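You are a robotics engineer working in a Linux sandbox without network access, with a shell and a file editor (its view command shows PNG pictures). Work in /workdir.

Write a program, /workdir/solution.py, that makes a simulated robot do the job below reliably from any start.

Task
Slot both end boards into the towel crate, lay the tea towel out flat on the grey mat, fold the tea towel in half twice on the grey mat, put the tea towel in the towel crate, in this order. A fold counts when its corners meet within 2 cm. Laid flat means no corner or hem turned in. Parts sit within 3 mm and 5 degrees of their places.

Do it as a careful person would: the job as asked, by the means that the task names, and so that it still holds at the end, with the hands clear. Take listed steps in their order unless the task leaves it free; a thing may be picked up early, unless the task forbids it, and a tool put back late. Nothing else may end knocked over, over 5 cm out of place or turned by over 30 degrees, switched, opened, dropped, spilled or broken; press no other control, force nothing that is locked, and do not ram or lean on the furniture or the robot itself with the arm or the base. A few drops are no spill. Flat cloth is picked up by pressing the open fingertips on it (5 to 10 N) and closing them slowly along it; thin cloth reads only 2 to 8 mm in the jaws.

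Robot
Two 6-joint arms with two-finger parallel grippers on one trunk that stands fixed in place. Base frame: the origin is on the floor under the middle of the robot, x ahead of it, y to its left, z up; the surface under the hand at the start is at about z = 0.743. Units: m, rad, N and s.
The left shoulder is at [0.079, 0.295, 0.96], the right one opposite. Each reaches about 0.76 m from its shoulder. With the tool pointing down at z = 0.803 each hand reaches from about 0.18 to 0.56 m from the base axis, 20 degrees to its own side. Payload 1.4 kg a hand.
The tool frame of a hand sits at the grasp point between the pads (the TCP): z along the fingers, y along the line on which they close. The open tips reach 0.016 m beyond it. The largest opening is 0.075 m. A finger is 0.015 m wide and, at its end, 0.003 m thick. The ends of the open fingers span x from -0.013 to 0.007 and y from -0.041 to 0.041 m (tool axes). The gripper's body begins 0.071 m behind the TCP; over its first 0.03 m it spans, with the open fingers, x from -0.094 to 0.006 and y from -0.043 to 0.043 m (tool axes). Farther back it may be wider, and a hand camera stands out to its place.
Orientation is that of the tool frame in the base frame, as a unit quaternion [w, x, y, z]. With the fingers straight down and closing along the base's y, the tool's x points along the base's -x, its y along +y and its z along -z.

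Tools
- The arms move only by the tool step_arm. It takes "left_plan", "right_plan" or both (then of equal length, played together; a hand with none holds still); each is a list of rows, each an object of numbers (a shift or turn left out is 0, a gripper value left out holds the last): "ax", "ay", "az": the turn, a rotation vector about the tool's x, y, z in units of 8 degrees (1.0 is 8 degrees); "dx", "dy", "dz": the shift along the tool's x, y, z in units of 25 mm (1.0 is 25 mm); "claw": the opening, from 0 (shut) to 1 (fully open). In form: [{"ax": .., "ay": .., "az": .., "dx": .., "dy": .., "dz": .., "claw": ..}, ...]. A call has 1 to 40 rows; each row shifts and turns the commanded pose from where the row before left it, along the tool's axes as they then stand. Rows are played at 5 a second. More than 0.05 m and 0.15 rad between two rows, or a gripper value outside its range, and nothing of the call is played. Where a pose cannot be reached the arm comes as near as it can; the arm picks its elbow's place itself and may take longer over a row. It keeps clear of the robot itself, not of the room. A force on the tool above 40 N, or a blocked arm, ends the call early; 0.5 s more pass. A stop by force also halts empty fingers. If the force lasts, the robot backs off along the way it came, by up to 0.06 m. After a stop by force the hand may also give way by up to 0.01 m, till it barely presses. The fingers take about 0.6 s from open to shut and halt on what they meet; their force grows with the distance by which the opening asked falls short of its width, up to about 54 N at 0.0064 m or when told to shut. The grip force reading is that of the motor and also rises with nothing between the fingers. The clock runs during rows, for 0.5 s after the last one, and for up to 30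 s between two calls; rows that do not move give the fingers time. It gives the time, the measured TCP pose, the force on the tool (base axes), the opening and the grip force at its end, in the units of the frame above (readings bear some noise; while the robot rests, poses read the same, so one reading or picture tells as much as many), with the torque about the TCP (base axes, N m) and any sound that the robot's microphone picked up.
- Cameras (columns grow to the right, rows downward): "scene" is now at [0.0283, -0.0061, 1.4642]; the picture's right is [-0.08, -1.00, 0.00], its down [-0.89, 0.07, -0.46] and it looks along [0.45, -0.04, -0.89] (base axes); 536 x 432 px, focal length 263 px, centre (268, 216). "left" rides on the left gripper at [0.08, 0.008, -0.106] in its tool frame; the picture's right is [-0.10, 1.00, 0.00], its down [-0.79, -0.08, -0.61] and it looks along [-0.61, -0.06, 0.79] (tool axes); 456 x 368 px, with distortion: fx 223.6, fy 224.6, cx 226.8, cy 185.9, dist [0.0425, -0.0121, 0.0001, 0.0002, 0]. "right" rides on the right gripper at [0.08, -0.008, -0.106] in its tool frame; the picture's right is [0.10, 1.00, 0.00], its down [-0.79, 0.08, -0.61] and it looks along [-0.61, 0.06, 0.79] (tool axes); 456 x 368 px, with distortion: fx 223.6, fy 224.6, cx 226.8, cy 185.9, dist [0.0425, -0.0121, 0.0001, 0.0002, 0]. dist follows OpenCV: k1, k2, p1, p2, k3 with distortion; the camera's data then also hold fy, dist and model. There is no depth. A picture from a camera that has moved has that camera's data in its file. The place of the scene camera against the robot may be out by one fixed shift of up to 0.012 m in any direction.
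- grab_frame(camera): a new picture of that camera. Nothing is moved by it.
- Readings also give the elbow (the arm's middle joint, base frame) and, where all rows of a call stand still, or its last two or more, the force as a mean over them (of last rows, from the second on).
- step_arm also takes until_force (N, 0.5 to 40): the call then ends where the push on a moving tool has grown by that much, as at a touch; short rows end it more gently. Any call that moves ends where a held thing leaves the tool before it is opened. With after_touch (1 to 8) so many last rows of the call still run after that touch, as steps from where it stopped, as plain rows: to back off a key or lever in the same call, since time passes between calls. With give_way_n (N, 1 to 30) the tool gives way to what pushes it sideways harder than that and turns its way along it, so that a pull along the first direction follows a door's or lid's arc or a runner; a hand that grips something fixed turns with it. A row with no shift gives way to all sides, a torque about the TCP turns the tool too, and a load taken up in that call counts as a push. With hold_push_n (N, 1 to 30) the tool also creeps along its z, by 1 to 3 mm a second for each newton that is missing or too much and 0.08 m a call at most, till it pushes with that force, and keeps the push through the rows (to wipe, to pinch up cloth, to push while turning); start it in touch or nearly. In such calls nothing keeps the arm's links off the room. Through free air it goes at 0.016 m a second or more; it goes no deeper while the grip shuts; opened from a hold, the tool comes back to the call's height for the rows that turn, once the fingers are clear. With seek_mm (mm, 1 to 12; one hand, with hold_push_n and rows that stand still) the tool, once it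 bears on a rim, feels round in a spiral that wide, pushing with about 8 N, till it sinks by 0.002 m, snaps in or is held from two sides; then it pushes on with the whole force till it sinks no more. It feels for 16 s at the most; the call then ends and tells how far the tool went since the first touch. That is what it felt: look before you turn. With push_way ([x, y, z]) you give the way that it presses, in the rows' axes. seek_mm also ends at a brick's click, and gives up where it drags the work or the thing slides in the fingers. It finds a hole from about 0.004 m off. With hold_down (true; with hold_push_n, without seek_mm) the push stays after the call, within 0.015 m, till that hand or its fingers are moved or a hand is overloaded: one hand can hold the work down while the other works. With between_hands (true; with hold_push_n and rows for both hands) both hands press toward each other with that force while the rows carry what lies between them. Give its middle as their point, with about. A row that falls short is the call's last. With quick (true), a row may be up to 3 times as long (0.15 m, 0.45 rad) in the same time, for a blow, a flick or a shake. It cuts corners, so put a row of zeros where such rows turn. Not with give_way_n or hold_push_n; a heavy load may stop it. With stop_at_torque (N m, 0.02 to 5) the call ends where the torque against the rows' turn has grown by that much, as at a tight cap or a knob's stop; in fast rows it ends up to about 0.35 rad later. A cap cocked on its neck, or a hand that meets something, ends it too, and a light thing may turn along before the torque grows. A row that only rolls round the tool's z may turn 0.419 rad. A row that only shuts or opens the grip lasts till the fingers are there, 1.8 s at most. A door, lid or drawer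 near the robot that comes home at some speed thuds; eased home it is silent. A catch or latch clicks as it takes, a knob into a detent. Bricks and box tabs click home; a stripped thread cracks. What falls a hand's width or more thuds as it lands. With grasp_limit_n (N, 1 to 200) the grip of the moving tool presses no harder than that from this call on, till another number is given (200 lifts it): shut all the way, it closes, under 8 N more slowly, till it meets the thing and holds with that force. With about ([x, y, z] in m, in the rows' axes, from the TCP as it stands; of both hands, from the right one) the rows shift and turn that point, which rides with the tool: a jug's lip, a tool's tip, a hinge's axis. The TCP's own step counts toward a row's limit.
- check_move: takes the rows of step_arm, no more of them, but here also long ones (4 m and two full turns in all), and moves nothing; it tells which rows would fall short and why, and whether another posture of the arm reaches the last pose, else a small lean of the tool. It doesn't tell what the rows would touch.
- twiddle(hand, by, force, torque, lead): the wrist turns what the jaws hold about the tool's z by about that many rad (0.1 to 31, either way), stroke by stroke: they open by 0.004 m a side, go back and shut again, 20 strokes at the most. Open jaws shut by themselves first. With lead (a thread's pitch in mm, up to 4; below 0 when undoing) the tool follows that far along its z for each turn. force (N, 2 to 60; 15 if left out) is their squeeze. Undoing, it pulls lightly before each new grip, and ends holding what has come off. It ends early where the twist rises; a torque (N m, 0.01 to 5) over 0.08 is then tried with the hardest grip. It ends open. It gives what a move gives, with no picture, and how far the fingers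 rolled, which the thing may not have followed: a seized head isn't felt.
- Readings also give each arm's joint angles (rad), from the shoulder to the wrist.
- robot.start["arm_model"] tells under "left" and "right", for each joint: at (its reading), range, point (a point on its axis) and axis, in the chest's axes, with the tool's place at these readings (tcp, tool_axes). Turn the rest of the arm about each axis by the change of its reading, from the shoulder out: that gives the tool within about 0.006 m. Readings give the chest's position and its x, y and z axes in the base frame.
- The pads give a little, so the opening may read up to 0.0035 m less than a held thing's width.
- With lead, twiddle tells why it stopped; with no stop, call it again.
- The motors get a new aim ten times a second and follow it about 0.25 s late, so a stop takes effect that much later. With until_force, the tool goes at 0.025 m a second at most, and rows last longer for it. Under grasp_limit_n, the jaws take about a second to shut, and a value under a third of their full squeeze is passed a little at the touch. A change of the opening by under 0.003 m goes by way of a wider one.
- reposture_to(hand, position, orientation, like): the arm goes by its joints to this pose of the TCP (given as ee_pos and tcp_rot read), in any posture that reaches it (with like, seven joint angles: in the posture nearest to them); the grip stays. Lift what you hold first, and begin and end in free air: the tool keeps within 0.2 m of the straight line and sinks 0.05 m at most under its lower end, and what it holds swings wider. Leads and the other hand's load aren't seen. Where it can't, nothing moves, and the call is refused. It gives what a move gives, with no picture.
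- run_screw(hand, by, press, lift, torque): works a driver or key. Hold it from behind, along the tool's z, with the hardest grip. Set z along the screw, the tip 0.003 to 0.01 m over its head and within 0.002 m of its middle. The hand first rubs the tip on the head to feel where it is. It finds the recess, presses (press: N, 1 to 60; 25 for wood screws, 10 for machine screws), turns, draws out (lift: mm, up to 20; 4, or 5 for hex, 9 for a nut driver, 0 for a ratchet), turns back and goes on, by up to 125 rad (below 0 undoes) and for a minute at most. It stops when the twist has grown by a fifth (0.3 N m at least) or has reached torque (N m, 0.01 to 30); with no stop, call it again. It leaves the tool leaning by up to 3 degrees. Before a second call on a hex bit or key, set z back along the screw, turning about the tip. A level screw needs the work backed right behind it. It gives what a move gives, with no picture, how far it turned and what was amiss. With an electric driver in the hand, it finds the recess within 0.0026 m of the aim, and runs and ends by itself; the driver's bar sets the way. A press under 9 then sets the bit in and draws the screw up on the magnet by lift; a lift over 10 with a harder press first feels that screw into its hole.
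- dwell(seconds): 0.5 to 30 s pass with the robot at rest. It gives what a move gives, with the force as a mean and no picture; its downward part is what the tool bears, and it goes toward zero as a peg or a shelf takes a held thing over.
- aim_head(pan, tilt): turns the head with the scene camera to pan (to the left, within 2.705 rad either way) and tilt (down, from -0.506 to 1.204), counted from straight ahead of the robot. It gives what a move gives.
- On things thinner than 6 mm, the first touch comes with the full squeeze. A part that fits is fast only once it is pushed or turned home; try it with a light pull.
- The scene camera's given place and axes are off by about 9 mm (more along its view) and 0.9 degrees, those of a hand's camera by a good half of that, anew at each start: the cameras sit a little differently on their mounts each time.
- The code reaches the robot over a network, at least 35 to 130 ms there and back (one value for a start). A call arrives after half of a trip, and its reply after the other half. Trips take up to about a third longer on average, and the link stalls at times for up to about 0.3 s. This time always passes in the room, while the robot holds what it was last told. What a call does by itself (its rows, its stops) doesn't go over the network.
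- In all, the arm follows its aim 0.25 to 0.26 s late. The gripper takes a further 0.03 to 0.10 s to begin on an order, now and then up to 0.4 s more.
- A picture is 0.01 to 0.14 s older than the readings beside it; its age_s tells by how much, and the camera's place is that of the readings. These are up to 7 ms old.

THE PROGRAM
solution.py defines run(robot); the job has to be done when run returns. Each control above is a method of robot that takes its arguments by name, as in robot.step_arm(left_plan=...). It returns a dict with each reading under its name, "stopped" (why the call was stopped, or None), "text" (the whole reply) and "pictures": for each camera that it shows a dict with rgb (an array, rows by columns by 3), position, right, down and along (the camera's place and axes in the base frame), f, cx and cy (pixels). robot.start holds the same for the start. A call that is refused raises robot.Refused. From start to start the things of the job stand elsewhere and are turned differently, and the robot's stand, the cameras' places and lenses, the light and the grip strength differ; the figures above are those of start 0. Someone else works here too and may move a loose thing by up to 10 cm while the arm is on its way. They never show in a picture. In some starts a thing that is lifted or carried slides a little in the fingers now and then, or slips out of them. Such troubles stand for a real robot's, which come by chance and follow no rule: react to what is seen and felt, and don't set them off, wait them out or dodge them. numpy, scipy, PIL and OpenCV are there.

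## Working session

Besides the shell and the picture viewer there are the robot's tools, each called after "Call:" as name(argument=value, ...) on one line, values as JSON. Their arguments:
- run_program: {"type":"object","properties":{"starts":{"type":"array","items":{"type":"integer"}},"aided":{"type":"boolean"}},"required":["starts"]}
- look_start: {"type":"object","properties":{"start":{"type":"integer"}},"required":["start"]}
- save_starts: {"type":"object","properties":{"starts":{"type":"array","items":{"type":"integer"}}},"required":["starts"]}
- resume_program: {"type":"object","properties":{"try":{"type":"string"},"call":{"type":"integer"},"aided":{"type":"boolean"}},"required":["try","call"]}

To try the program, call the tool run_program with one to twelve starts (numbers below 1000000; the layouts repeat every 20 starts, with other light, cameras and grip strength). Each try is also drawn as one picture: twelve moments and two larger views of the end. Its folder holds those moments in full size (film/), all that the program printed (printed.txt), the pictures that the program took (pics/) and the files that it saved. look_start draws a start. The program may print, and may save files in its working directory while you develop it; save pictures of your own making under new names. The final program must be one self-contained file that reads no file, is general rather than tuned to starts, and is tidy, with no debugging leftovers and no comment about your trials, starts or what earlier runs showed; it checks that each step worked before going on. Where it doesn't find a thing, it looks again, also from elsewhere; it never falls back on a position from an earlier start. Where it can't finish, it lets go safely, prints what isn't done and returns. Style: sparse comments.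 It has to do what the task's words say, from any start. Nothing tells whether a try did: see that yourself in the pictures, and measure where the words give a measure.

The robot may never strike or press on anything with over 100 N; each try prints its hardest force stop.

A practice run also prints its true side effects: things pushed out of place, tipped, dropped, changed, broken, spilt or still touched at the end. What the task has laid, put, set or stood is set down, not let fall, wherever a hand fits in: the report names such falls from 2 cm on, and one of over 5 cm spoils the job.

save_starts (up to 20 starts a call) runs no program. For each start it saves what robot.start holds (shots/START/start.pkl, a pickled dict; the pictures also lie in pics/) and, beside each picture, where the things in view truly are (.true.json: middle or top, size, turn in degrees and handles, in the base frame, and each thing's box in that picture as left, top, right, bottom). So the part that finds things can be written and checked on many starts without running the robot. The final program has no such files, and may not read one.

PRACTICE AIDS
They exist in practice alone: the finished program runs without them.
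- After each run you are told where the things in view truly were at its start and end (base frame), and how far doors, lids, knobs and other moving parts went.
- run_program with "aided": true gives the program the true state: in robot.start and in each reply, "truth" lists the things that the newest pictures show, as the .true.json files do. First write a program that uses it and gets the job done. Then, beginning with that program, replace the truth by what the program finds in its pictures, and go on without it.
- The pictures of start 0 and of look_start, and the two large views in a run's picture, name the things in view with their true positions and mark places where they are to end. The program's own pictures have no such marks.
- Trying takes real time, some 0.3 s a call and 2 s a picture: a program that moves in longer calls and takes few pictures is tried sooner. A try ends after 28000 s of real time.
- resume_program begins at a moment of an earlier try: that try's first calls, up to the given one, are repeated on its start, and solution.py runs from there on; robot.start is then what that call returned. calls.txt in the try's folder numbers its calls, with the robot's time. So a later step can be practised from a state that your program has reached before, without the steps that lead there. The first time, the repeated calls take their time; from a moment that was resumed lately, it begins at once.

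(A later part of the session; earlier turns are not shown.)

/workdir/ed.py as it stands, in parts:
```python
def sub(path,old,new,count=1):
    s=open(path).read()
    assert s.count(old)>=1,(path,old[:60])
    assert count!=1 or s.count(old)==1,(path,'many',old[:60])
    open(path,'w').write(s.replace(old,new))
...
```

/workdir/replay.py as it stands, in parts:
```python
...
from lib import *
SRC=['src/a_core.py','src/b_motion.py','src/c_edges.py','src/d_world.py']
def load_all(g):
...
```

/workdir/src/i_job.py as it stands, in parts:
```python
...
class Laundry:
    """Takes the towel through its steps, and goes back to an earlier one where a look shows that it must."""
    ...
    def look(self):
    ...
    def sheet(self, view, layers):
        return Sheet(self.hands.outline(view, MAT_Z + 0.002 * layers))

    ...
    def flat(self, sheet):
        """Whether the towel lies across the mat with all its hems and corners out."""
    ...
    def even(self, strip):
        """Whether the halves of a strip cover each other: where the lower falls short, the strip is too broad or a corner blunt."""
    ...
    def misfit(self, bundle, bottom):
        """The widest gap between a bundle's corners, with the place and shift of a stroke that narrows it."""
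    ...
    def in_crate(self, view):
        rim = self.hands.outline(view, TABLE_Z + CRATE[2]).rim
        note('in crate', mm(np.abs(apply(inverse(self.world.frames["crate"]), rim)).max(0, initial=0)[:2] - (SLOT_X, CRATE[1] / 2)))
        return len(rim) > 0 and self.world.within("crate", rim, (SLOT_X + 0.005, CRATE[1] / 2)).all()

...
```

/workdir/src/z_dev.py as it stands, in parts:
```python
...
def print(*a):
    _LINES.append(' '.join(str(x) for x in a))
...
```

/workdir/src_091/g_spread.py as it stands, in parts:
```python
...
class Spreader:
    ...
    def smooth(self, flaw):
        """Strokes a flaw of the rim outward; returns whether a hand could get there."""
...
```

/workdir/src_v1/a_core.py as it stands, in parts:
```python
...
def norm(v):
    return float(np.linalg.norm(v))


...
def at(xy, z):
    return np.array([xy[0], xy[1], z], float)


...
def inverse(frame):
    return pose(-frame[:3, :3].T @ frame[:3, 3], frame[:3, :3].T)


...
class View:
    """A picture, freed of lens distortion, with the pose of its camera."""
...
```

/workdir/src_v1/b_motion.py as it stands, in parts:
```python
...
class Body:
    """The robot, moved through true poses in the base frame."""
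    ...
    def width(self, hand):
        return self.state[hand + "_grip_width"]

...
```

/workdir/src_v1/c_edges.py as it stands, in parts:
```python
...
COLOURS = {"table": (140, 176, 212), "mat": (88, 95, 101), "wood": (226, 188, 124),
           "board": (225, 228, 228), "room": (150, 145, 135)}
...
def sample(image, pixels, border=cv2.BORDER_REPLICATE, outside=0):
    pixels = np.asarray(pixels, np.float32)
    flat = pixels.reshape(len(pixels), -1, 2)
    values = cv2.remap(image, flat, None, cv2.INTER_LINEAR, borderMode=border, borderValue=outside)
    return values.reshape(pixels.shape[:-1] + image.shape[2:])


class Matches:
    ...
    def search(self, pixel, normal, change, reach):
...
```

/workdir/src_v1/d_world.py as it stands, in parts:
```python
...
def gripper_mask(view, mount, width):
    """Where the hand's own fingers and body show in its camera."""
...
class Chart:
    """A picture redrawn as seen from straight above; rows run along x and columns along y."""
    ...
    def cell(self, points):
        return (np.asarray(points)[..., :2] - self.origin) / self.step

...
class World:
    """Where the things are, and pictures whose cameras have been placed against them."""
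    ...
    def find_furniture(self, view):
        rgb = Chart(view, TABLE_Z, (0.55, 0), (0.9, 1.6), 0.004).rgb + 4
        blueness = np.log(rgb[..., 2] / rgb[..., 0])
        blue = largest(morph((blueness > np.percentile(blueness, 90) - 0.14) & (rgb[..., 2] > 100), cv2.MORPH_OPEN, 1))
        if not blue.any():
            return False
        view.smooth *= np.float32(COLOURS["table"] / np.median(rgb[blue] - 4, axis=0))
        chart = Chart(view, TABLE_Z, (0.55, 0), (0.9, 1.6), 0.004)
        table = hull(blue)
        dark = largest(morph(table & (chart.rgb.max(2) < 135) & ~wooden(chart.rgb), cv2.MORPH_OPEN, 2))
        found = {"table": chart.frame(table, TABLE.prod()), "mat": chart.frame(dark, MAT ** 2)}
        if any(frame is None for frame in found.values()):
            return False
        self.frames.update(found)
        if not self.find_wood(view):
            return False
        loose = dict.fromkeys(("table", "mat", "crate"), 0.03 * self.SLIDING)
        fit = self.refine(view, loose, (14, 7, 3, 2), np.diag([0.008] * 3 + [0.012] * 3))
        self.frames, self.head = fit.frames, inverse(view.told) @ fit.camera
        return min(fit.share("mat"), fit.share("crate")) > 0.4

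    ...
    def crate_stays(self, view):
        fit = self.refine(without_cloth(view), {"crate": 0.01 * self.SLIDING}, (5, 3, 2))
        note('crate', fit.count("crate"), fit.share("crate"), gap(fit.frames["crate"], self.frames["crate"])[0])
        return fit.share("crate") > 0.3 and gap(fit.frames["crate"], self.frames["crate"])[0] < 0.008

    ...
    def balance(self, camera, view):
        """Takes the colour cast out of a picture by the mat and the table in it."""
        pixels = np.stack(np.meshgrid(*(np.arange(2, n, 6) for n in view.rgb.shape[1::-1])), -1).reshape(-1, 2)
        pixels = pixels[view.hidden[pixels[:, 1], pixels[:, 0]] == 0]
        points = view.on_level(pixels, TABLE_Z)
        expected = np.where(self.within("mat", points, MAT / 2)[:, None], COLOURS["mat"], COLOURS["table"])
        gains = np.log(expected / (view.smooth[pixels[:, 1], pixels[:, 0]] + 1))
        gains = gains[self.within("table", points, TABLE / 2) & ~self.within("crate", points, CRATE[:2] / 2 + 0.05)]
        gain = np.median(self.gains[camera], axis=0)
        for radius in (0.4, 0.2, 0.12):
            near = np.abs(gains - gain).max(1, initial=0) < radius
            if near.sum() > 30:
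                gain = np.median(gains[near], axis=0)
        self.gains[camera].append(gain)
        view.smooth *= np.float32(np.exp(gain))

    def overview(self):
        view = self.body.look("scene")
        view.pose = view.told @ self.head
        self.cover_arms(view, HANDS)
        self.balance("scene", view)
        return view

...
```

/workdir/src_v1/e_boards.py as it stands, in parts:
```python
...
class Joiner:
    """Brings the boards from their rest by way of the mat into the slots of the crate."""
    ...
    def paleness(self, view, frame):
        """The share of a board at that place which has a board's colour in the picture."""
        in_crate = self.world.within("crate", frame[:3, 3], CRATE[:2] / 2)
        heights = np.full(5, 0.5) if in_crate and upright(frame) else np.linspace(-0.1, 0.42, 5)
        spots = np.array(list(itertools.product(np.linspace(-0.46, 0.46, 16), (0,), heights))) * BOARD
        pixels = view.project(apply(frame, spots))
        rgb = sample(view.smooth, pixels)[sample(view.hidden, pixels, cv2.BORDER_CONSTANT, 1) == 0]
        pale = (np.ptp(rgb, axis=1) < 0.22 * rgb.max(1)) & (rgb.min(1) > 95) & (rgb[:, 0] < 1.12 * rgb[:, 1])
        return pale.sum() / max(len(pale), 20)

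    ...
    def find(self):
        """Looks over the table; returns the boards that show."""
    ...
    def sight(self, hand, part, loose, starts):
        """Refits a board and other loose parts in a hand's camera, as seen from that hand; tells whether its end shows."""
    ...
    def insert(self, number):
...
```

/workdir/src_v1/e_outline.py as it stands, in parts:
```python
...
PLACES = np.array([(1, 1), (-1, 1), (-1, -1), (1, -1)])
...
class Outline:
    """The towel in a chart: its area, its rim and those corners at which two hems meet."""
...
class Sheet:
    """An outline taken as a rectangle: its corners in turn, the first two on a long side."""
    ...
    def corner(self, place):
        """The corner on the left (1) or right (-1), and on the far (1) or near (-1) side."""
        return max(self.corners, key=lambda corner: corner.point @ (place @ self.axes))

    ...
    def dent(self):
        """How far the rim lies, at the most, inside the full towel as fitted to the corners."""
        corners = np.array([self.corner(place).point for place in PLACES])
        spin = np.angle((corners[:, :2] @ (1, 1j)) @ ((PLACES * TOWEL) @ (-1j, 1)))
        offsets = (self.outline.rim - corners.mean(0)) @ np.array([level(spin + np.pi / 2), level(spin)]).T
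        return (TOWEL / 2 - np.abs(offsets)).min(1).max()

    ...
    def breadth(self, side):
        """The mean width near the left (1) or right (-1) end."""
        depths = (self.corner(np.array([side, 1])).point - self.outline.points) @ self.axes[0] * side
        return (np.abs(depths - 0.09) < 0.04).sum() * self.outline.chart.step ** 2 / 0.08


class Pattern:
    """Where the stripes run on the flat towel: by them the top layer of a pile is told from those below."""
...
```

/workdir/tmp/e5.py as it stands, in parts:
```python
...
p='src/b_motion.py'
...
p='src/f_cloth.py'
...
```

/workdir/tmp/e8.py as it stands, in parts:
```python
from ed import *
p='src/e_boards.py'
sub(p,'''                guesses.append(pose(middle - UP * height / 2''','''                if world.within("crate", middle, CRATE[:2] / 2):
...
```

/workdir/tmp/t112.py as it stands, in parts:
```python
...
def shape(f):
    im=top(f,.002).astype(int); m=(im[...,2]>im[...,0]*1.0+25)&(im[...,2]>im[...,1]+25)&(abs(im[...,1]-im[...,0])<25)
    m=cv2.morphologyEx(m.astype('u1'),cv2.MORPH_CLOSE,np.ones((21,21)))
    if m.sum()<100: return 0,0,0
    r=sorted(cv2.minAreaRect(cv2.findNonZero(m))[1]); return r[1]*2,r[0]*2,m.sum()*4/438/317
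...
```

```bash
cd /workdir; ls shots | wc -l; cat src/c_edges.py; grep -n "class View" -A22 src/a_core.py
```

```text
40


# ---------------------------------------------------------------- edge fitting

COLOURS = {"table": (140, 176, 212), "mat": (88, 95, 101), "wood": (226, 188, 124),
           "board": (225, 228, 228), "room": (150, 145, 135)}
SIDE_SHADE = {"wood": (0.66, 0.56, 0.42), "board": (0.72, 0.72, 0.72), "mat": (0.9, 0.9, 0.9), "table": (0.9, 0.9, 0.9)}


class Box:
    """A block of some material; it belongs to a part, in whose frame it is given."""

    def __init__(self, part, material, centre, size, fine=False):
        self.part, self.material, self.fine = part, material, fine
        self.centre, self.half = np.array(centre, float), np.array(size, float) / 2

    def edges(self):
        for axis in range(3):
            for u, v in ((-1, -1), (-1, 1), (1, -1), (1, 1)):
                a, b = np.roll([-1, u, v], axis), np.roll([1, u, v], axis)
                if self.half[2] > 0.003 or min(a[2], b[2]) > 0:
                    yield self.centre + a * self.half, self.centre + b * self.half


def first_hit(boxes, frames, origin, rays):
    """Depth and expected log colour of what each ray meets first."""
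    depth = np.full(len(rays), np.inf)
    colour = np.tile(np.log(COLOURS["room"]), (len(rays), 1))
    for box in boxes:
        frame = frames[box.part]
        start = apply(inverse(frame), origin) - box.centre
        way = rays @ frame[:3, :3]
        way[np.abs(way) < 1e-9] = 1e-9
        near = (-np.sign(way) * box.half - start) / way
        far = (np.sign(way) * box.half - start) / way
        entry = near.max(1)
        hit = (entry < far.min(1)) & (entry > 0) & (entry < depth)
        depth[hit] = entry[hit]
        sideways = np.abs(frame[2, :3])[near[hit].argmax(1)] < 0.7
        colour[hit] = np.log(COLOURS[box.material]) + sideways[:, None] * np.log(SIDE_SHADE[box.material])
    return depth, colour


def sample(image, pixels, border=cv2.BORDER_REPLICATE, outside=0):
    pixels = np.asarray(pixels, np.float32)
    flat = pixels.reshape(len(pixels), -1, 2)
    values = cv2.remap(image, flat, None, cv2.INTER_LINEAR, borderMode=border, borderValue=outside)
    return values.reshape(pixels.shape[:-1] + image.shape[2:])


class Matches:
    """Points on the edges of modelled parts, each with the line in the picture on which it was seen."""

    def __init__(self, view, boxes, frames, reach, parts=None, camera=None):
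        self.view = view
        camera = view.pose if camera is None else camera
        self.part, self.point = np.zeros(0, str), np.zeros((0, 3))
        self.pixel = self.normal = np.zeros((0, 2))
        self.expected = self.part
        found = [edge for box in boxes if (parts is None or box.part in parts) and (reach < 5 or not box.fine)
                 for a, b in box.edges() for edge in self.spread(box.part, a, b, frames[box.part], camera)]
        if not found:
            return
        part, point, pixel, normal, depth = map(np.concatenate, zip(*found))
        sides = np.concatenate([pixel, pixel + 1.2 * normal, pixel - 1.2 * normal])
        met, colour = first_hit(boxes, frames, camera[:3, 3], view.rays(sides, camera))
        _, ahead, behind = np.split(colour, 3)
        change = ahead - behind
        keep = (met[:len(pixel)] > depth - 0.001) & (np.linalg.norm(change, axis=1) > 0.3)
        keep &= sample(view.hidden, pixel, cv2.BORDER_CONSTANT, 1) == 0
        if not keep.any():
            return
        part, point, pixel, normal, change = (v[keep] for v in (part, point, pixel, normal, change))
        offset, good = self.search(pixel, normal, change, reach)
        self.expected = part
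        self.part, self.point, self.normal = part[good], point[good], normal[good]
        self.pixel = (pixel + offset[:, None] * normal)[good]

    def spread(self, part, a, b, frame, camera):
        share = np.linspace(0, 1, 25)
        local = apply(inverse(camera) @ frame, a + share[:, None] * (b - a))
        front = local[:, 2] > 0.04
        if front.sum() < 2:
            return
        pixels = self.view.project(local[front], np.eye(4))
        run = np.linalg.norm(pixels - pixels[0], axis=1)
        if run[-1] < 5:
            return
        points = a + np.interp(np.linspace(2.5, run[-1] - 2.5, int(run[-1] / 4)), run, share[front])[:, None] * (b - a)
        local = apply(inverse(camera) @ frame, points)
        along = (pixels[-1] - pixels[0]) / run[-1]
        pixels = self.view.project(local, np.eye(4))
        inside = ((pixels > 4) & (pixels < np.array(self.view.rgb.shape[1::-1]) - 5)).all(1)
        count = int(inside.sum())
        if count:
            yield np.full(count, part), points[inside], pixels[inside], np.tile([-along[1], along[0]], (count, 1)), local[inside, 2]

    def search(self, pixel, normal, change, reach):
        steps = np.arange(-reach - 1.5, reach + 1.6, 0.5)
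        line = pixel[:, None] + steps[None, :, None] * normal[:, None]
        along = (normal[:, ::-1] * [1, -1])[:, None]
        profile = sum(sample(self.view.smooth, line + k * along) for k in (-1.3, 0, 1.3)) / 3
        covered = ndimage.maximum_filter1d(sample(self.view.hidden, line, cv2.BORDER_CONSTANT, 1), 7, axis=1)[:, 3:-3]
        logs = np.log(profile + 4)
        jump = stress_hue(logs[:, 6:] - logs[:, :-6])
        wanted = stress_hue(change)
        size = np.linalg.norm(wanted, axis=1)[:, None]
        agreeing = np.einsum("nsc,nc->ns", jump, wanted) / size
        astray = np.sqrt(np.maximum((jump ** 2).sum(2) - agreeing ** 2, 0))
        score = np.minimum((agreeing - 0.6 * astray) / size, 0.8)
        slope = np.linalg.norm(profile[:, 2:] - profile[:, :-2], axis=2)
        left, middle, right = slope[:, 1:-3], slope[:, 2:-2], slope[:, 3:-1]
        score[(middle < left) | (middle <= right) | (covered > 0)] = 0
        best = (score * (1 - 0.4 * np.abs(steps[3:-3]) / reach)).argmax(1)
        pick = np.arange(len(best)), best
        fraction = 0.5 * (right[pick] - left[pick]) / np.maximum(2 * middle[pick] - left[pick] - right[pick], 1e-6)
        return steps[3:-3][best] + 0.5 * np.clip(fraction, -1, 1), score[pick] > 0.15

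    def misfit(self, frames, camera):
        world = np.zeros_like(self.point)
        for part in np.unique(self.part):
            mine = self.part == part
            world[mine] = apply(frames[part], self.point[mine])
        return ((self.view.project(world, camera) - self.pixel) * self.normal).sum(1)


def stress_hue(logs):
    return logs - 0.55 * logs.mean(-1, keepdims=True)


def robust_fit(misfit, values, scale, rounds=4):
    """Gauss-Newton with Cauchy weights for values that are a priori standard normal; also gives their covariance."""
    errors, identity = misfit(values), np.eye(len(values))
    slopes = np.array([(misfit(values + 0.01 * step) - errors) / 0.01 for step in identity]).T
    for _ in range(rounds):
        weighted = slopes.T * (0.25 / (scale ** 2 + errors ** 2))
        doubt = np.linalg.inv(weighted @ slopes + identity)
        values = values - doubt @ (weighted @ errors + values)
        errors = misfit(values)
    return values, doubt


def align(view, boxes, arrange, count, parts, reaches):
    """Fits count values; arrange turns them into the frames of the parts and the pose of the camera."""
    values = np.zeros(count)
    for reach in reaches:
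        frames, camera = arrange(values)
        matches = Matches(view, boxes, frames, reach, parts, camera)
        values, doubt = robust_fit(lambda v: matches.misfit(*arrange(v)), values, reach / 5)
    return values, doubt, matches


class Fit:
    """Fitted frames and camera, with how well the picture bears them out."""

    def __init__(self, frames, camera, change, doubt, matches):
        self.frames, self.camera, self.change, self.doubt = frames, camera, change, doubt
        self.expected = matches.expected
        self.fitting = matches.part[np.abs(matches.misfit(frames, camera)) < 1.2]

    def count(self, part=None):
        return len(self.fitting) if part is None else int((self.fitting == part).sum())

    def share(self, part=None):
        return self.count(part) / max(len(self.expected) if part is None else (self.expected == part).sum(), 1)
241:class View:
242-    """A picture, freed of lens distortion, with the pose of its camera."""
243-
244-    def __init__(self, picture):
245-        self.lens = np.array([[picture["f"], 0, picture["cx"] - 0.5],
246-                              [0, picture.get("fy", picture["f"]), picture["cy"] - 0.5], [0, 0, 1.0]])
247-        self.rgb = np.ascontiguousarray(picture["rgb"], np.uint8)
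248-        if picture.get("dist") is not None:
249-            size = self.rgb.shape[1::-1]
250-            maps = cv2.initUndistortRectifyMap(self.lens, np.array(picture["dist"], float), None, self.lens, size, cv2.CV_32FC1)
251-            self.rgb = cv2.remap(self.rgb, *maps, cv2.INTER_CUBIC, borderMode=cv2.BORDER_REPLICATE)
252-        axes = np.array([picture["right"], picture["down"], picture["along"]]).T
253-        self.told = pose(picture["position"], Rotation.from_matrix(axes).as_matrix())
254-        self.pose = self.told
255-        self.smooth = cv2.GaussianBlur(self.rgb.astype(np.float32), (0, 0), 0.7)
256-        self.hidden = np.zeros(self.rgb.shape[:2], np.uint8)
257-        self.agreement = 0.0
258-
259-    def project(self, points, camera=None):
260-        local = apply(inverse(self.pose if camera is None else camera), points)
261-        return (local / np.maximum(local[..., 2:], 1e-3)) @ self.lens[:2].T
262-
263-    def rays(self, pixels, camera=None):
```

```bash
cd /workdir; cat > tmp/t115.py <<'E'
import cv2,glob,numpy as np,json,re,pickle
D={}
for f in glob.glob('shots/*/pics/000_scene.png')+glob.glob('runs/*/pics/000_scene.png'):
    s=int(re.search(r'(?:shots/|_start)(\d+)',f)[1]); D.setdefault(s,f)
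R={}
for s,f in sorted(D.items()):
    for cam in ('scene','left','right'):
        g=f.replace('scene',cam); im=cv2.imread(g)
        if im is None: continue
        j=json.load(open(g[:-3]+'json')); im=cv2.blur(im,(3,3))[...,::-1].astype(float)
        v,u=np.indices(im.shape[:2]); ray=np.stack([(u-j['cx'])/j['f'],(v-j['cy'])/j['f'],1+0*u],-1)@np.array([j['right'],j['down'],j['along']])
        P=np.array(j['position']); Q=P+ray*((.74-P[2])/ray[...,2:])
        ok=(ray[...,2]<0)&((v<150)|(cam=='scene'))
        mat=ok&(np.abs(Q[...,:2]-(.445,-.07))<.22).all(-1)
        tab=ok&(Q[...,0]>.22)&(Q[...,0]<.85)&(abs(Q[...,1])<.55)&~(np.abs(Q[...,:2]-(.445,-.07))<.27).all(-1)&(im[...,2]>im[...,0]*1.08)
        R[s,cam]=[np.median(im[m],0).round() if m.sum()>200 else np.full(3,np.nan) for m in (mat,tab)]
print(len(D))
for cam in ('scene','left','right'):
    A=[(s,*v) for (s,c),v in R.items() if c==cam]
    for name,key in (('mat',lambda a:a[1][1]),('tab',lambda a:a[2][1]),('cast',lambda a:a[2][0]/a[2][2])):
        B=sorted([a for a in A if np.isfinite(key(a))],key=key)
        print(cam,name,len(B),[(a[0],round(float(key(a)),2)) for a in B[:4]],'med',round(key(B[len(B)//2]),2),[(a[0],round(float(key(a)),2)) for a in B[-6:]])
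E
./py tmp/t115.py
```

```text
124
scene mat 124 [(155, 71.0), (111, 72.0), (127, 73.0), (108, 74.0)] med 89.0 [(4, 109.0), (12, 109.0), (118, 109.0), (146, 109.0), (137, 112.0), (143, 113.0)]
scene tab 124 [(155, 136.0), (142, 139.0), (147, 140.0), (6, 143.0)] med 168.0 [(312, 195.0), (18, 197.0), (118, 197.0), (137, 200.0), (1, 205.0), (143, 208.0)]
scene cast 124 [(13, 0.56), (147, 0.62), (169, 0.62), (103, 0.62)] med 0.7 [(168, 0.77), (134, 0.78), (121, 0.78), (318, 0.82), (177, 0.82), (174, 0.86)]
left mat 124 [(155, 63.0), (115, 67.0), (161, 67.0), (113, 68.0)] med 87.0 [(122, 111.0), (107, 112.0), (177, 116.0), (137, 120.0), (12, 132.0), (112, 144.0)]
left tab 124 [(104, 119.0), (106, 120.0), (172, 125.0), (113, 126.0)] med 155.0 [(18, 193.0), (166, 198.0), (177, 198.0), (305, 202.0), (12, 207.0), (310, 210.0)]
left cast 124 [(153, 0.59), (103, 0.6), (110, 0.61), (0, 0.61)] med 0.7 [(307, 0.78), (123, 0.79), (168, 0.79), (162, 0.79), (177, 0.8), (114, 0.8)]
right mat 124 [(175, 57.0), (5, 64.0), (148, 65.0), (13, 70.0)] med 89.0 [(305, 110.0), (315, 110.0), (16, 112.0), (140, 115.0), (137, 119.0), (177, 129.0)]
right tab 124 [(148, 84.0), (175, 89.0), (170, 96.0), (319, 96.0)] med 143.0 [(182, 186.0), (122, 188.0), (118, 197.0), (162, 199.0), (165, 210.0), (305, 216.0)]
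right cast 124 [(4, 0.59), (105, 0.61), (302, 0.61), (148, 0.61)] med 0.69 [(114, 0.76), (115, 0.77), (316, 0.77), (319, 0.79), (125, 0.79), (121, 0.83)]
```

```bash
cd /workdir; cat > tmp/e.py <<'E'
from ed import *
sub('src/e_boards.py','''        rgb = sample(view.smooth, pixels)
        beyond = (rgb < 0.75 * np.median(rgb[:10], axis=0)).any(1) & (sample(view.hidden, pixels, cv2.BORDER_CONSTANT, 1) == 0)
''','''        logs = np.log(sample(view.smooth, pixels) + 4)
        change = logs - np.median(logs[:10], axis=0)
        beyond = ((change.min(1) < -0.28) | (np.ptp(change, axis=1) > 0.1)) & (sample(view.hidden, pixels, cv2.BORDER_CONSTANT, 1) == 0)
''')
sub('src/d_world.py','''        view.smooth *= np.float32(np.exp(gain))
''','''        view.amplify(np.exp(gain))
''')
sub('src/d_world.py','''view.smooth *= np.float32(COLOURS["table"] / np.median(rgb[blue] - 4, axis=0))''','''view.amplify(COLOURS["table"] / np.median(rgb[blue] - 4, axis=0))''')
sub('src/a_core.py','''    def project(self, points, camera=None):''','''    def amplify(self, gains):
        """Scales the colours; what is overexposed stays white."""
        clipped, scaled = np.clip((self.smooth - 238) / 12, 0, 1), self.smooth * np.float32(gains)
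        self.smooth = scaled + clipped * (scaled.max(2, keepdims=True) - scaled)

    def project(self, points, camera=None):''')
E
python3 -c "import sys;sys.path.insert(0,'.');exec(open('tmp/e.py').read())"; python3 final.py tmp/cur.py
cat > tmp/expo.py <<'E'
import sys,pickle,re,glob,importlib,types,numpy as np,cv2
sys.path[:0]=['.','tmp']
class Run:
    def __init__(s,name):
        s.L=pickle.load(open(f'runs/{name}/log.pkl','rb')); s.C=pickle.load(open(f'runs/{name}/cals.pkl','rb')); s.out=open(f'runs/{name}/out.txt').read().split('\n'); s.name=name; s.G={}
    def calls(s,pat): return sorted({int(re.match(r'\[(\d+)',l)[1]) for l in s.out if re.search(pat,l)})
    def cam(s,n): return list(s.L[n][2]['pictures'])[0]
    def raw(s,M,w,n,g):
        cam=s.cam(n); p=dict(s.L[n][2]['pictures'][cam]); p['rgb']=np.uint8(np.clip(p['rgb']*g,0,255)); c=s.C[n]
        w.frames=dict(c['frames']); w.mount=c['mount']; w.head=c['head']
        w.body.state=[o for _,_,o in s.L[:n+1] if 'left_ee_pos' in o][-1]
        for h,(v,d) in c['drift'].items(): D=w.body.drift[h]; D.values=v; D.doubt=d; D.settled=True
        w.body.look=lambda cam:M.View(p)
        if cam=='scene': return w.overview()
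        v=M.View(p); v.pose=c['pose']; v.hidden=M.gripper_mask(v,w.mount[cam],w.body.width(cam)); w.balance(cam,v); return v
    def world(s,M,cam,mat):
        """a world whose camera shows the mat in that colour (None: as it was)"""
        def mk(g):
            w=M.World(M.Body(types.SimpleNamespace(start=s.L[0][2])))
            for n in ([n for n in sorted(s.C) if s.cam(n)==cam][:1])*5: s.raw(M,w,n,g)
            return w
        if cam not in s.G: s.G[cam]=np.array(M.COLOURS['mat'])/np.exp(mk(1.).gains[cam][-1])
        g=1. if mat is None else np.array(mat)/s.G[cam]
        w=mk(g); w.at=lambda n:s.raw(M,w,n,g); return w
MATS=[None,(125,125,122),(115,128,138),(55,60,66)]
E
cat > tmp/t116.py <<'E'
exec(open('tmp/expo.py').read())
import cur,final_v1
for name in ['104_start177','104_start176','104_start175','104_start173']:
    R=Run(name)
    for M in (final_v1,cur):
        for mat in MATS[:1 if '177' in name else 4]:
            w=R.world(M,'right',mat); J=M.Joiner(w); o=[]
            for n in R.calls("sight.*'crate'")[:8]:
                w.at(n); w.gains['right'].pop(); part=re.search(r"'(\w+ board)'",[l for l in R.out if l.startswith(f'[{n} ')][0])[1]; f=w.frames[part]
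                try: r=J.sight('right',part,{part:J.IN_HAND,'crate':.008*w.SLIDING},[f]); o.append((int(r),round(float(1000*(M.inverse(f)@w.frames[part])[0,3]),1)))
                except M.Failed as e: o.append(str(e)[:12])
            print(name[-3:],M.__name__[:3],R.G['right'].round() if mat is None else mat,o)
E
./py tmp/t116.py
```

```text
unused set()
unused in awkward {'_outward'}
2327 lines; longest 140
177 fin [131. 132. 125.] [(1, 10.4), (0, -2.0), (1, 11.4), (0, -0.7), (1, 7.5), (1, 6.8), (0, -1.4), (1, 12.0)]
177 cur [131. 132. 125.] [(1, -1.0), (1, -13.0), (1, -1.4), (1, -13.3), (1, 0.8), (1, -7.4), (1, -14.1), (1, -1.5)]
176 fin [98. 99. 99.] [(1, 0.2), (1, 1.4)]
176 fin (125, 125, 122) [(1, 0.5), (1, 1.4)]
176 fin (115, 128, 138) [(1, 0.4), (1, 1.5)]
176 fin (55, 60, 66) [(1, 0.2), (1, 1.4)]
176 cur [98. 99. 99.] [(1, 0.2), (1, 1.4)]
176 cur (125, 125, 122) [(1, 0.3), (1, 1.4)]
176 cur (115, 128, 138) [(1, 0.4), (1, 1.5)]
176 cur (55, 60, 66) [(1, 0.2), (1, 1.4)]
175 fin [61. 66. 69.] [(1, -2.4), (1, 2.0)]
175 fin (125, 125, 122) [(0, -2.0), (1, 2.0)]
175 fin (115, 128, 138) [(0, -2.2), (1, 2.1)]
175 fin (55, 60, 66) [(1, -2.4), (1, 2.0)]
175 cur [61. 66. 69.] [(1, -2.4), (1, 2.0)]
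175 cur (125, 125, 122) [(1, -2.1), (1, 2.0)]
175 cur (115, 128, 138) [(1, -2.5), (1, 2.1)]
175 cur (55, 60, 66) [(1, -2.4), (1, 2.0)]
173 fin [ 98. 100. 102.] [(1, 0.7), (1, 1.2)]
173 fin (125, 125, 122) [(1, 0.8), (1, 1.2)]
173 fin (115, 128, 138) [(1, 0.7), (1, 1.2)]
173 fin (55, 60, 66) [(1, 0.7), (1, 1.2)]
173 cur [ 98. 100. 102.] [(1, 0.7), (1, 1.2)]
173 cur (125, 125, 122) [(1, 0.6), (1, 1.2)]
173 cur (115, 128, 138) [(1, 0.6), (1, 1.2)]
173 cur (55, 60, 66) [(1, 0.7), (1, 1.2)]
```

```bash
cd /workdir; cat > tmp/t117.py <<'E'
exec(open('tmp/expo.py').read())
import cur,final_v1
ims=[]
for name in ['104_start176','104_start175','104_start173','104_start178','104_start183']:
    R=Run(name)
    for M in (final_v1,cur):
        w=R.world(M,'scene',None); La=M.Laundry(w); ns=R.calls('bundle 3 0')[-3:]
        La.flat(La.sheet(w.at([n for n in R.calls('FLAT') if n<ns[0]][-1]),1)); o=[]
        for mat in MATS:
            w=R.world(M,'right',mat); r=[]
            for n in ns:
                O=M.Outline(M.Chart(w.at(n),M.MAT_Z+.012,w.frames['crate'][:3,3],.36,.001)); B=M.Sheet(O); r.append('%.0f(%d,%d)'%(1000*La.misfit(B,None)[0],*1000*B.size))
            o.append(' '.join(r))
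            if M is cur and mat:
                im=np.uint8(O.chart.rgb.clip(0,255))[...,::-1].copy()
                for l in O.loops: im[tuple(l.T)]=(0,160,0)
                ims.append(im[40:-40,20:-20])
        print(name[-3:],M.__name__[:3],' | '.join(o))
cv2.imwrite('tmp/v.png',np.hstack([np.vstack(ims[i:i+3]) for i in range(0,len(ims),3)]))
E
./py tmp/t117.py
```

```text
176 fin 28(213,166) 8(210,160) 10(208,161) | 28(213,165) 10(210,160) 10(208,161) | 25(213,166) 11(210,163) 11(208,161) | 27(215,164) 8(210,160) 10(208,161)
176 cur 28(213,166) 8(210,160) 10(208,161) | 28(213,165) 10(210,160) 10(208,161) | 25(213,166) 11(211,163) 11(208,161) | 27(215,164) 8(210,160) 10(208,161)
175 fin 5(216,161) 5(214,163) 3(214,163) | 4(218,161) inf(214,201) 6(214,163) | inf(225,220) inf(230,205) 36(216,197) | 5(216,161) 5(214,163) 6(214,163)
175 cur 5(216,161) 5(214,163) 3(214,163) | 6(218,161) inf(214,201) 5(214,163) | 34(220,195) inf(230,205) 8(216,169) | 5(216,161) 5(214,163) 6(214,163)
173 fin 17(227,165) 5(225,157) 5(225,157) | 18(227,164) 5(225,157) 5(225,157) | 17(227,165) 5(225,158) 5(225,157) | 16(227,165) 5(225,157) 5(225,157)
173 cur 17(227,165) 5(225,157) 5(225,157) | 18(227,164) 5(225,157) 5(225,157) | 17(227,165) 5(225,158) 5(225,157) | 16(227,165) 5(225,157) 5(225,157)
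178 fin 15(221,167) 4(219,163) 5(219,163) | 15(220,167) 4(219,163) 5(219,163) | 15(221,167) 4(219,163) 5(219,163) | 15(221,167) 4(219,163) 5(219,163)
178 cur 15(221,167) 4(219,163) 5(219,163) | 15(220,167) 4(219,163) 5(219,163) | 15(221,167) 4(219,163) 5(219,163) | 15(221,167) 4(219,163) 5(219,163)
183 fin 8(220,163) 9(221,163) 7(222,163) | 11(220,164) 6(221,164) 9(222,163) | 13(223,172) inf(232,203) 13(224,174) | 8(220,163) 9(221,163) 7(222,163)
183 cur 8(220,163) 9(221,163) 7(222,163) | 11(220,164) 6(221,164) 9(222,163) | 12(222,170) 41(225,202) 12(224,173) | 8(220,163) 9(221,163) 7(222,163)
```

View /workdir/tmp/v.png

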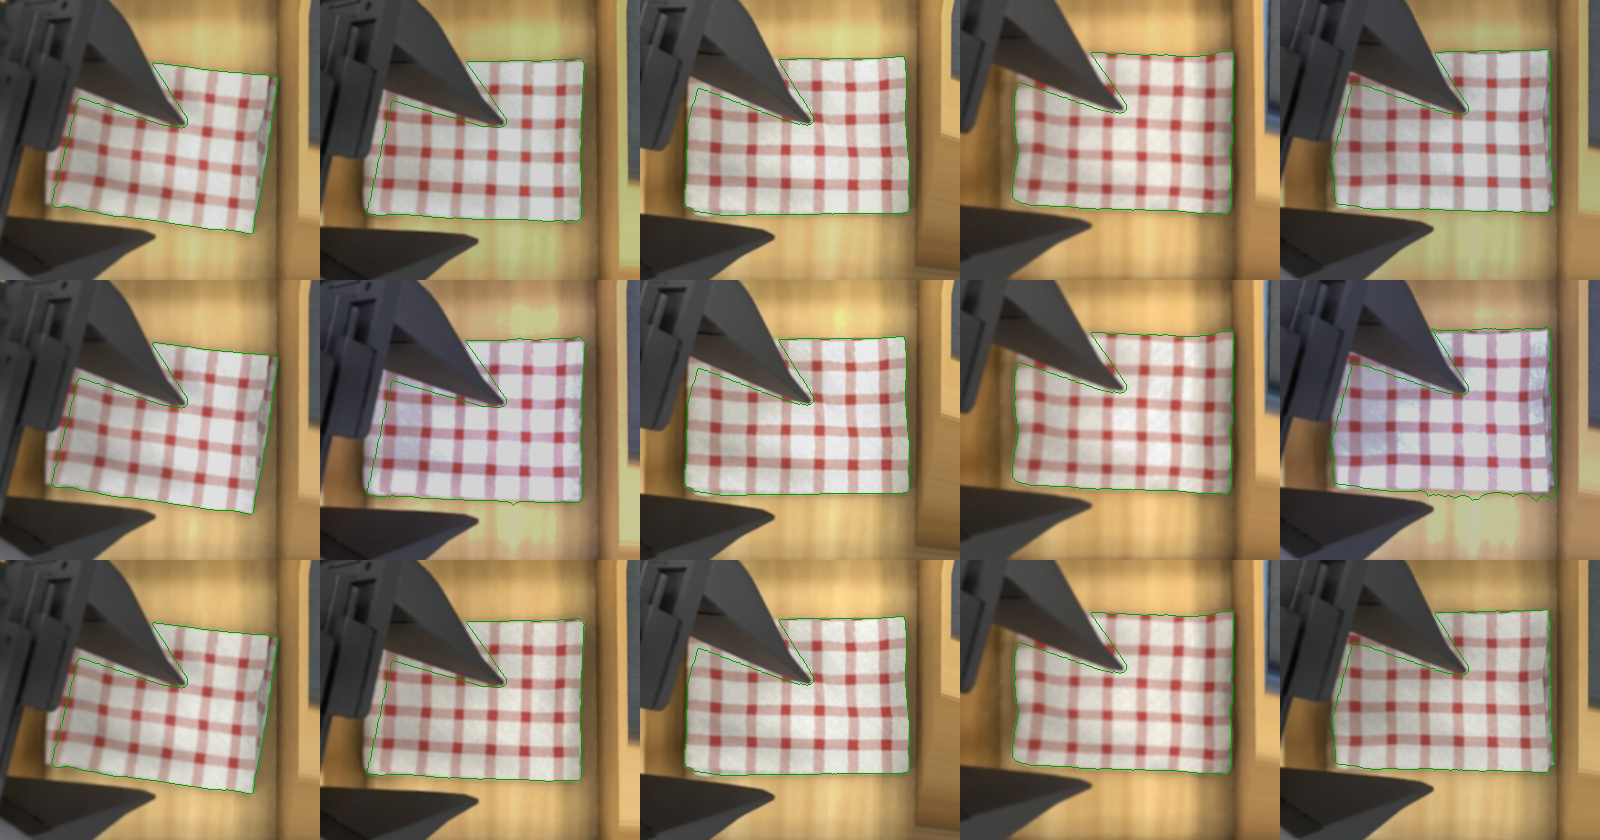

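```bash
cd /workdir; cat > tmp/e.py <<'E'
from ed import *
sub('src/d_world.py','''        pixels = pixels[view.hidden[pixels[:, 1], pixels[:, 0]] == 0]
''','''        pixels = pixels[((view.hidden == 0) & (view.smooth.max(2) < 248))[pixels[:, 1], pixels[:, 0]]]
''')
E
python3 -c "import sys;sys.path.insert(0,'.');exec(open('tmp/e.py').read())"; python3 final.py tmp/cur.py >/dev/null; sed -i 's/for M in (final_v1,cur)/for M in (cur,)/' tmp/t117.py; ./py tmp/t117.py &
cat > tmp/t118.py <<'E'
exec(open('tmp/expo.py').read())
import cur as M
for name in ['104_start176','104_start175','104_start183','104_start174']:
    R=Run(name)
    for mat in MATS:
        w=R.world(M,'scene',mat); La=M.Laundry(w); o=[]
        w.body.park=lambda *a:None
        for n in R.calls(r'\] boards')[::2][:3]:
            w.at(n); J=M.Joiner(w)
            if not o: o.append(w.find_furniture(w.body.look('scene')))
            try: o.append([np.int32(w.frames[p][:2,3]*1000).tolist() for p in J.find()])
            except M.Failed as e: o.append(str(e))
        n=R.calls(' look ')[0]; o.append('heap %.2f'%La.sheet(w.at(n),1).share)
        n3=R.calls('in crate')[0]; n2=[n for n in R.calls('bundle 2') if n<n3][-1]; n1=[n for n in R.calls(' strip') if n<n2][-1]; n0=[n for n in R.calls('FLAT') if n<n1][-1]
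        sh=La.sheet(w.at(n0),1); o.append('flat %d %.3f %.1f q%.1f'%(La.flat(sh),sh.share,1000*sh.dent(),sh.square)); La.pattern=M.Pattern(sh)
        sh=La.sheet(w.at(n1),2); o.append('even %d %.0f'%(La.even(sh),1000*max(sh.breadth(1),sh.breadth(-1))))
        o.append('mis %.0f'%(1000*La.misfit(La.sheet(w.at(n2),4),La.bottom)[0]))
        v=w.at(n3); o.append('crate %d %d'%(La.in_crate(v),w.crate_stays(v)))
        print(name[-3:],R.G['scene'].round() if mat is None else mat,*o)
E
python3 tmp/t118.py; wait
```

```text
176 cur 28(213,166) 8(210,160) 10(208,161) | 28(213,165) 10(210,160) 10(208,161) | 27(214,166) 11(210,161) 11(208,161) | 27(215,164) 8(210,160) 10(208,161)
175 cur 5(216,161) 5(214,163) 3(214,163) | inf(218,161) inf(214,172) 5(214,163) | 3(218,161) inf(214,166) 6(214,163) | 5(216,161) 5(214,163) 6(214,163)
173 cur 17(227,165) 5(225,157) 5(225,157) | 18(227,164) 5(225,157) 5(225,157) | 18(227,164) 6(225,157) 5(225,157) | 16(227,165) 5(225,157) 5(225,157)
178 cur 15(221,167) 4(219,163) 5(219,163) | 15(220,167) 4(219,163) 5(219,163) | 15(221,167) 4(219,163) 5(219,163) | 15(221,167) 4(219,163) 5(219,163)
183 cur 8(220,163) 9(221,163) 7(222,163) | 9(220,164) 5(221,163) 7(222,163) | 11(220,164) 6(221,164) 7(222,163) | 8(220,163) 9(221,163) 7(222,163)
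176 [84. 91. 97.] True [[340, 310], [291, 324]] [[291, 324], [574, -468]] [[574, -468], [243, -459]] heap 0.23 flat 1 1.009 7.4 q0.5 even 1 160 mis 15 crate 1 1
176 (125, 125, 122) True [[339, 309], [291, 325]] [[291, 325], [574, -454]] [[574, -454], [243, -465]] heap 0.22 flat 0 0.989 7.9 q0.5 even 0 155 mis 14 crate 1 1
176 (115, 128, 138) True [[338, 307], [291, 322]] [[291, 324], [574, -468]] [[574, -468], [243, -459]] heap 0.22 flat 0 0.989 9.4 q0.5 even 1 157 mis 14 crate 1 1
176 (55, 60, 66) True [[340, 310], [291, 324]] [[291, 325], [574, -468]] [[574, -468], [243, -458]] heap 0.22 flat 1 1.009 7.1 q0.4 even 1 160 mis 15 crate 1 1
175 [89. 92. 97.] True [[331, 386], [280, 380]] [[280, 381], [584, -449]] [[584, -445], [252, -447]] heap 0.22 flat 1 1.011 6.2 q0.7 even 1 164 mis 15 crate 1 1
175 (125, 125, 122) True [[331, 386], [280, 380]] [[280, 381], [584, -449]] [[252, -445], [584, -442]] heap 0.20 flat 0 0.984 19.5 q0.7 even 0 160 mis 15 crate 1 1
175 (115, 128, 138) True [[280, 379], [330, 385]] [[280, 380], [583, -449]] [[583, -451], [252, -446]] heap 0.22 flat 0 1.001 6.2 q0.8 even 0 161 mis 13 crate 1 1
175 (55, 60, 66) True [[330, 386], [280, 380]] [[280, 381], [584, -449]] [[584, -442], [252, -446]] heap 0.22 flat 1 1.010 6.4 q0.7 even 1 164 mis 16 crate 1 1
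183 [ 92.  99. 100.] True [[282, 355], [332, 363]] [[282, 355], [327, 389]] [[282, 355], [525, -453]] heap 0.23 flat 1 1.022 6.1 q0.3 even 1 166 mis 10 crate 1 1
183 (125, 125, 122) True [[281, 357], [331, 367]] [[282, 355], [327, 389]] [[282, 355], [537, -450]] heap 0.21 flat 0 1.007 7.3 q0.3 even 0 163 mis 7 crate 1 1
183 (115, 128, 138) True [[279, 354], [329, 362]] [[282, 354], [327, 388]] [[281, 354], [535, -459]] heap 0.22 flat 0 1.005 7.3 q0.5 even 0 163 mis 10 crate 1 1
183 (55, 60, 66) True [[282, 355], [332, 363]] [[282, 355], [328, 388]] [[281, 355], [536, -460]] heap 0.22 flat 1 1.022 6.5 q0.3 even 1 166 mis 11 crate 1 1
174 [93. 86. 80.] True [[297, 309], [347, 310]] [[297, 311], [563, -474]] [[230, -467], [563, -468]] heap 0.22 flat 1 1.029 4.4 q0.2 even 1 165 mis 14 crate 1 1
174 (125, 125, 122) True [[297, 310], [347, 311]] [[297, 312], [563, -474]] [[231, -473], [562, -474]] heap 0.22 flat 0 1.036 5.5 q0.2 even 0 164 mis 10 crate 1 1
174 (115, 128, 138) True [[297, 308], [347, 309]] [[297, 310], [563, -474]] [[230, -467], [562, -474]] heap 0.23 flat 1 1.011 3.6 q0.8 even 0 164 mis 13 crate 1 1
174 (55, 60, 66) True [[297, 309], [347, 310]] [[297, 311], [563, -474]] [[230, -467], [563, -468]] heap 0.22 flat 1 1.029 4.1 q0.2 even 1 165 mis 14 crate 1 1
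```

```bash
cd /workdir; cat > tmp/t119.py <<'E'
exec(open('tmp/expo.py').read())
import cur as M
ims=[]
for name in ['104_start176','104_start175','104_start183','104_start174']:
    R=Run(name)
    for mat in (None,(113,113,110),MATS[1]):
        w=R.world(M,'scene',mat); La=M.Laundry(w); o=[]
        n3=R.calls('in crate')[0]; n2=[n for n in R.calls('bundle 2') if n<n3][-1]; n1=[n for n in R.calls(' strip') if n<n2][-1]; n0=[n for n in R.calls('FLAT') if n<n1][-1]
        sh=La.sheet(w.at(n0),1); P=M.Pattern(sh); O=sh.outline
        im=np.uint8(O.chart.rgb.clip(0,255))[...,::-1].copy()
        for l in O.loops: im[tuple(l.T)]=(0,160,0)
        c=np.int32(O.chart.cell(sh.centre)); 
        if mat!=(113,113,110): ims.append(cv2.resize(im[c[0]-95:c[0]+95,c[1]-125:c[1]+125],None,fx=1.6,fy=1.6))
        f=lambda sh,PP:' '.join('%d/%.2f/%.1f'%(1000*M.norm(sh.corner(p).point-o),sc,sh.corner(p).quality) for p in PP for o,sc in [P.find(sh,p,p)])
        print(name[-3:],mat,np.exp(w.gains['scene'][-1]).round(2),'%.3f'%sh.share,f(sh,M.PLACES),'|',f(La.sheet(w.at(n1),2),M.PLACES[:2]))
cv2.imwrite('tmp/v.png',np.hstack([np.vstack(ims[i:i+2]) for i in range(0,len(ims),2)]))
E
./py tmp/t119.py
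```

```text
176 None [1.06 1.05 1.04] 1.009 2/0.97/0.7 3/0.97/0.8 1/0.94/0.5 4/0.97/0.5 | 2/0.98/0.7 2/0.97/0.9
176 (113, 113, 110) [0.79 0.85 0.92] 1.001 3/0.94/0.8 2/0.95/0.9 3/0.95/0.6 4/0.95/0.3 | 0/0.95/0.9 3/0.96/0.8
176 (125, 125, 122) [0.72 0.79 0.86] 0.989 7/0.85/1.0 1/0.89/0.7 3/0.91/0.5 1/0.89/0.6 | 3/0.84/0.8 1/0.88/0.9
175 None [1.   1.04 1.06] 1.011 2/0.95/0.7 1/0.95/0.9 2/0.97/0.8 4/0.97/0.9 | 0/0.95/0.9 1/0.96/0.9
175 (113, 113, 110) [0.79 0.85 0.93] 1.000 1/0.93/0.8 0/0.93/1.0 4/0.96/0.8 2/0.95/0.8 | 2/0.92/0.9 1/0.95/0.9
175 (125, 125, 122) [0.73 0.79 0.87] 0.984 3/0.82/0.7 5/0.81/0.9 2/0.93/0.8 3/0.89/0.7 | 3/0.83/0.9 0/0.85/0.8
183 None [0.96 0.97 1.02] 1.022 5/0.97/0.7 1/0.95/0.5 6/0.96/0.8 1/0.98/0.3 | 4/0.97/0.9 0/0.97/0.8
183 (113, 113, 110) [0.79 0.85 0.93] 1.016 3/0.95/0.7 1/0.95/0.6 4/0.96/0.7 1/0.96/0.3 | 4/0.94/0.9 0/0.96/0.8
183 (125, 125, 122) [0.72 0.79 0.86] 1.007 3/0.83/0.8 2/0.88/0.6 4/0.92/0.6 3/0.88/0.3 | 4/0.84/0.9 3/0.86/0.9
174 None [0.94 1.09 1.23] 1.029 2/0.97/0.8 5/0.94/0.2 6/0.97/0.4 1/0.97/0.6 | 2/0.97/0.7 2/0.96/0.8
174 (113, 113, 110) [0.78 0.84 0.91] 1.022 3/0.93/0.8 5/0.91/0.3 6/0.96/0.3 4/0.95/0.9 | 0/0.93/0.8 5/0.94/0.4
174 (125, 125, 122) [0.77 0.81 0.87] 1.036 5/0.88/0.7 5/0.90/0.2 3/0.94/0.6 2/0.92/0.6 | 3/0.85/0.9 2/0.90/0.7
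```

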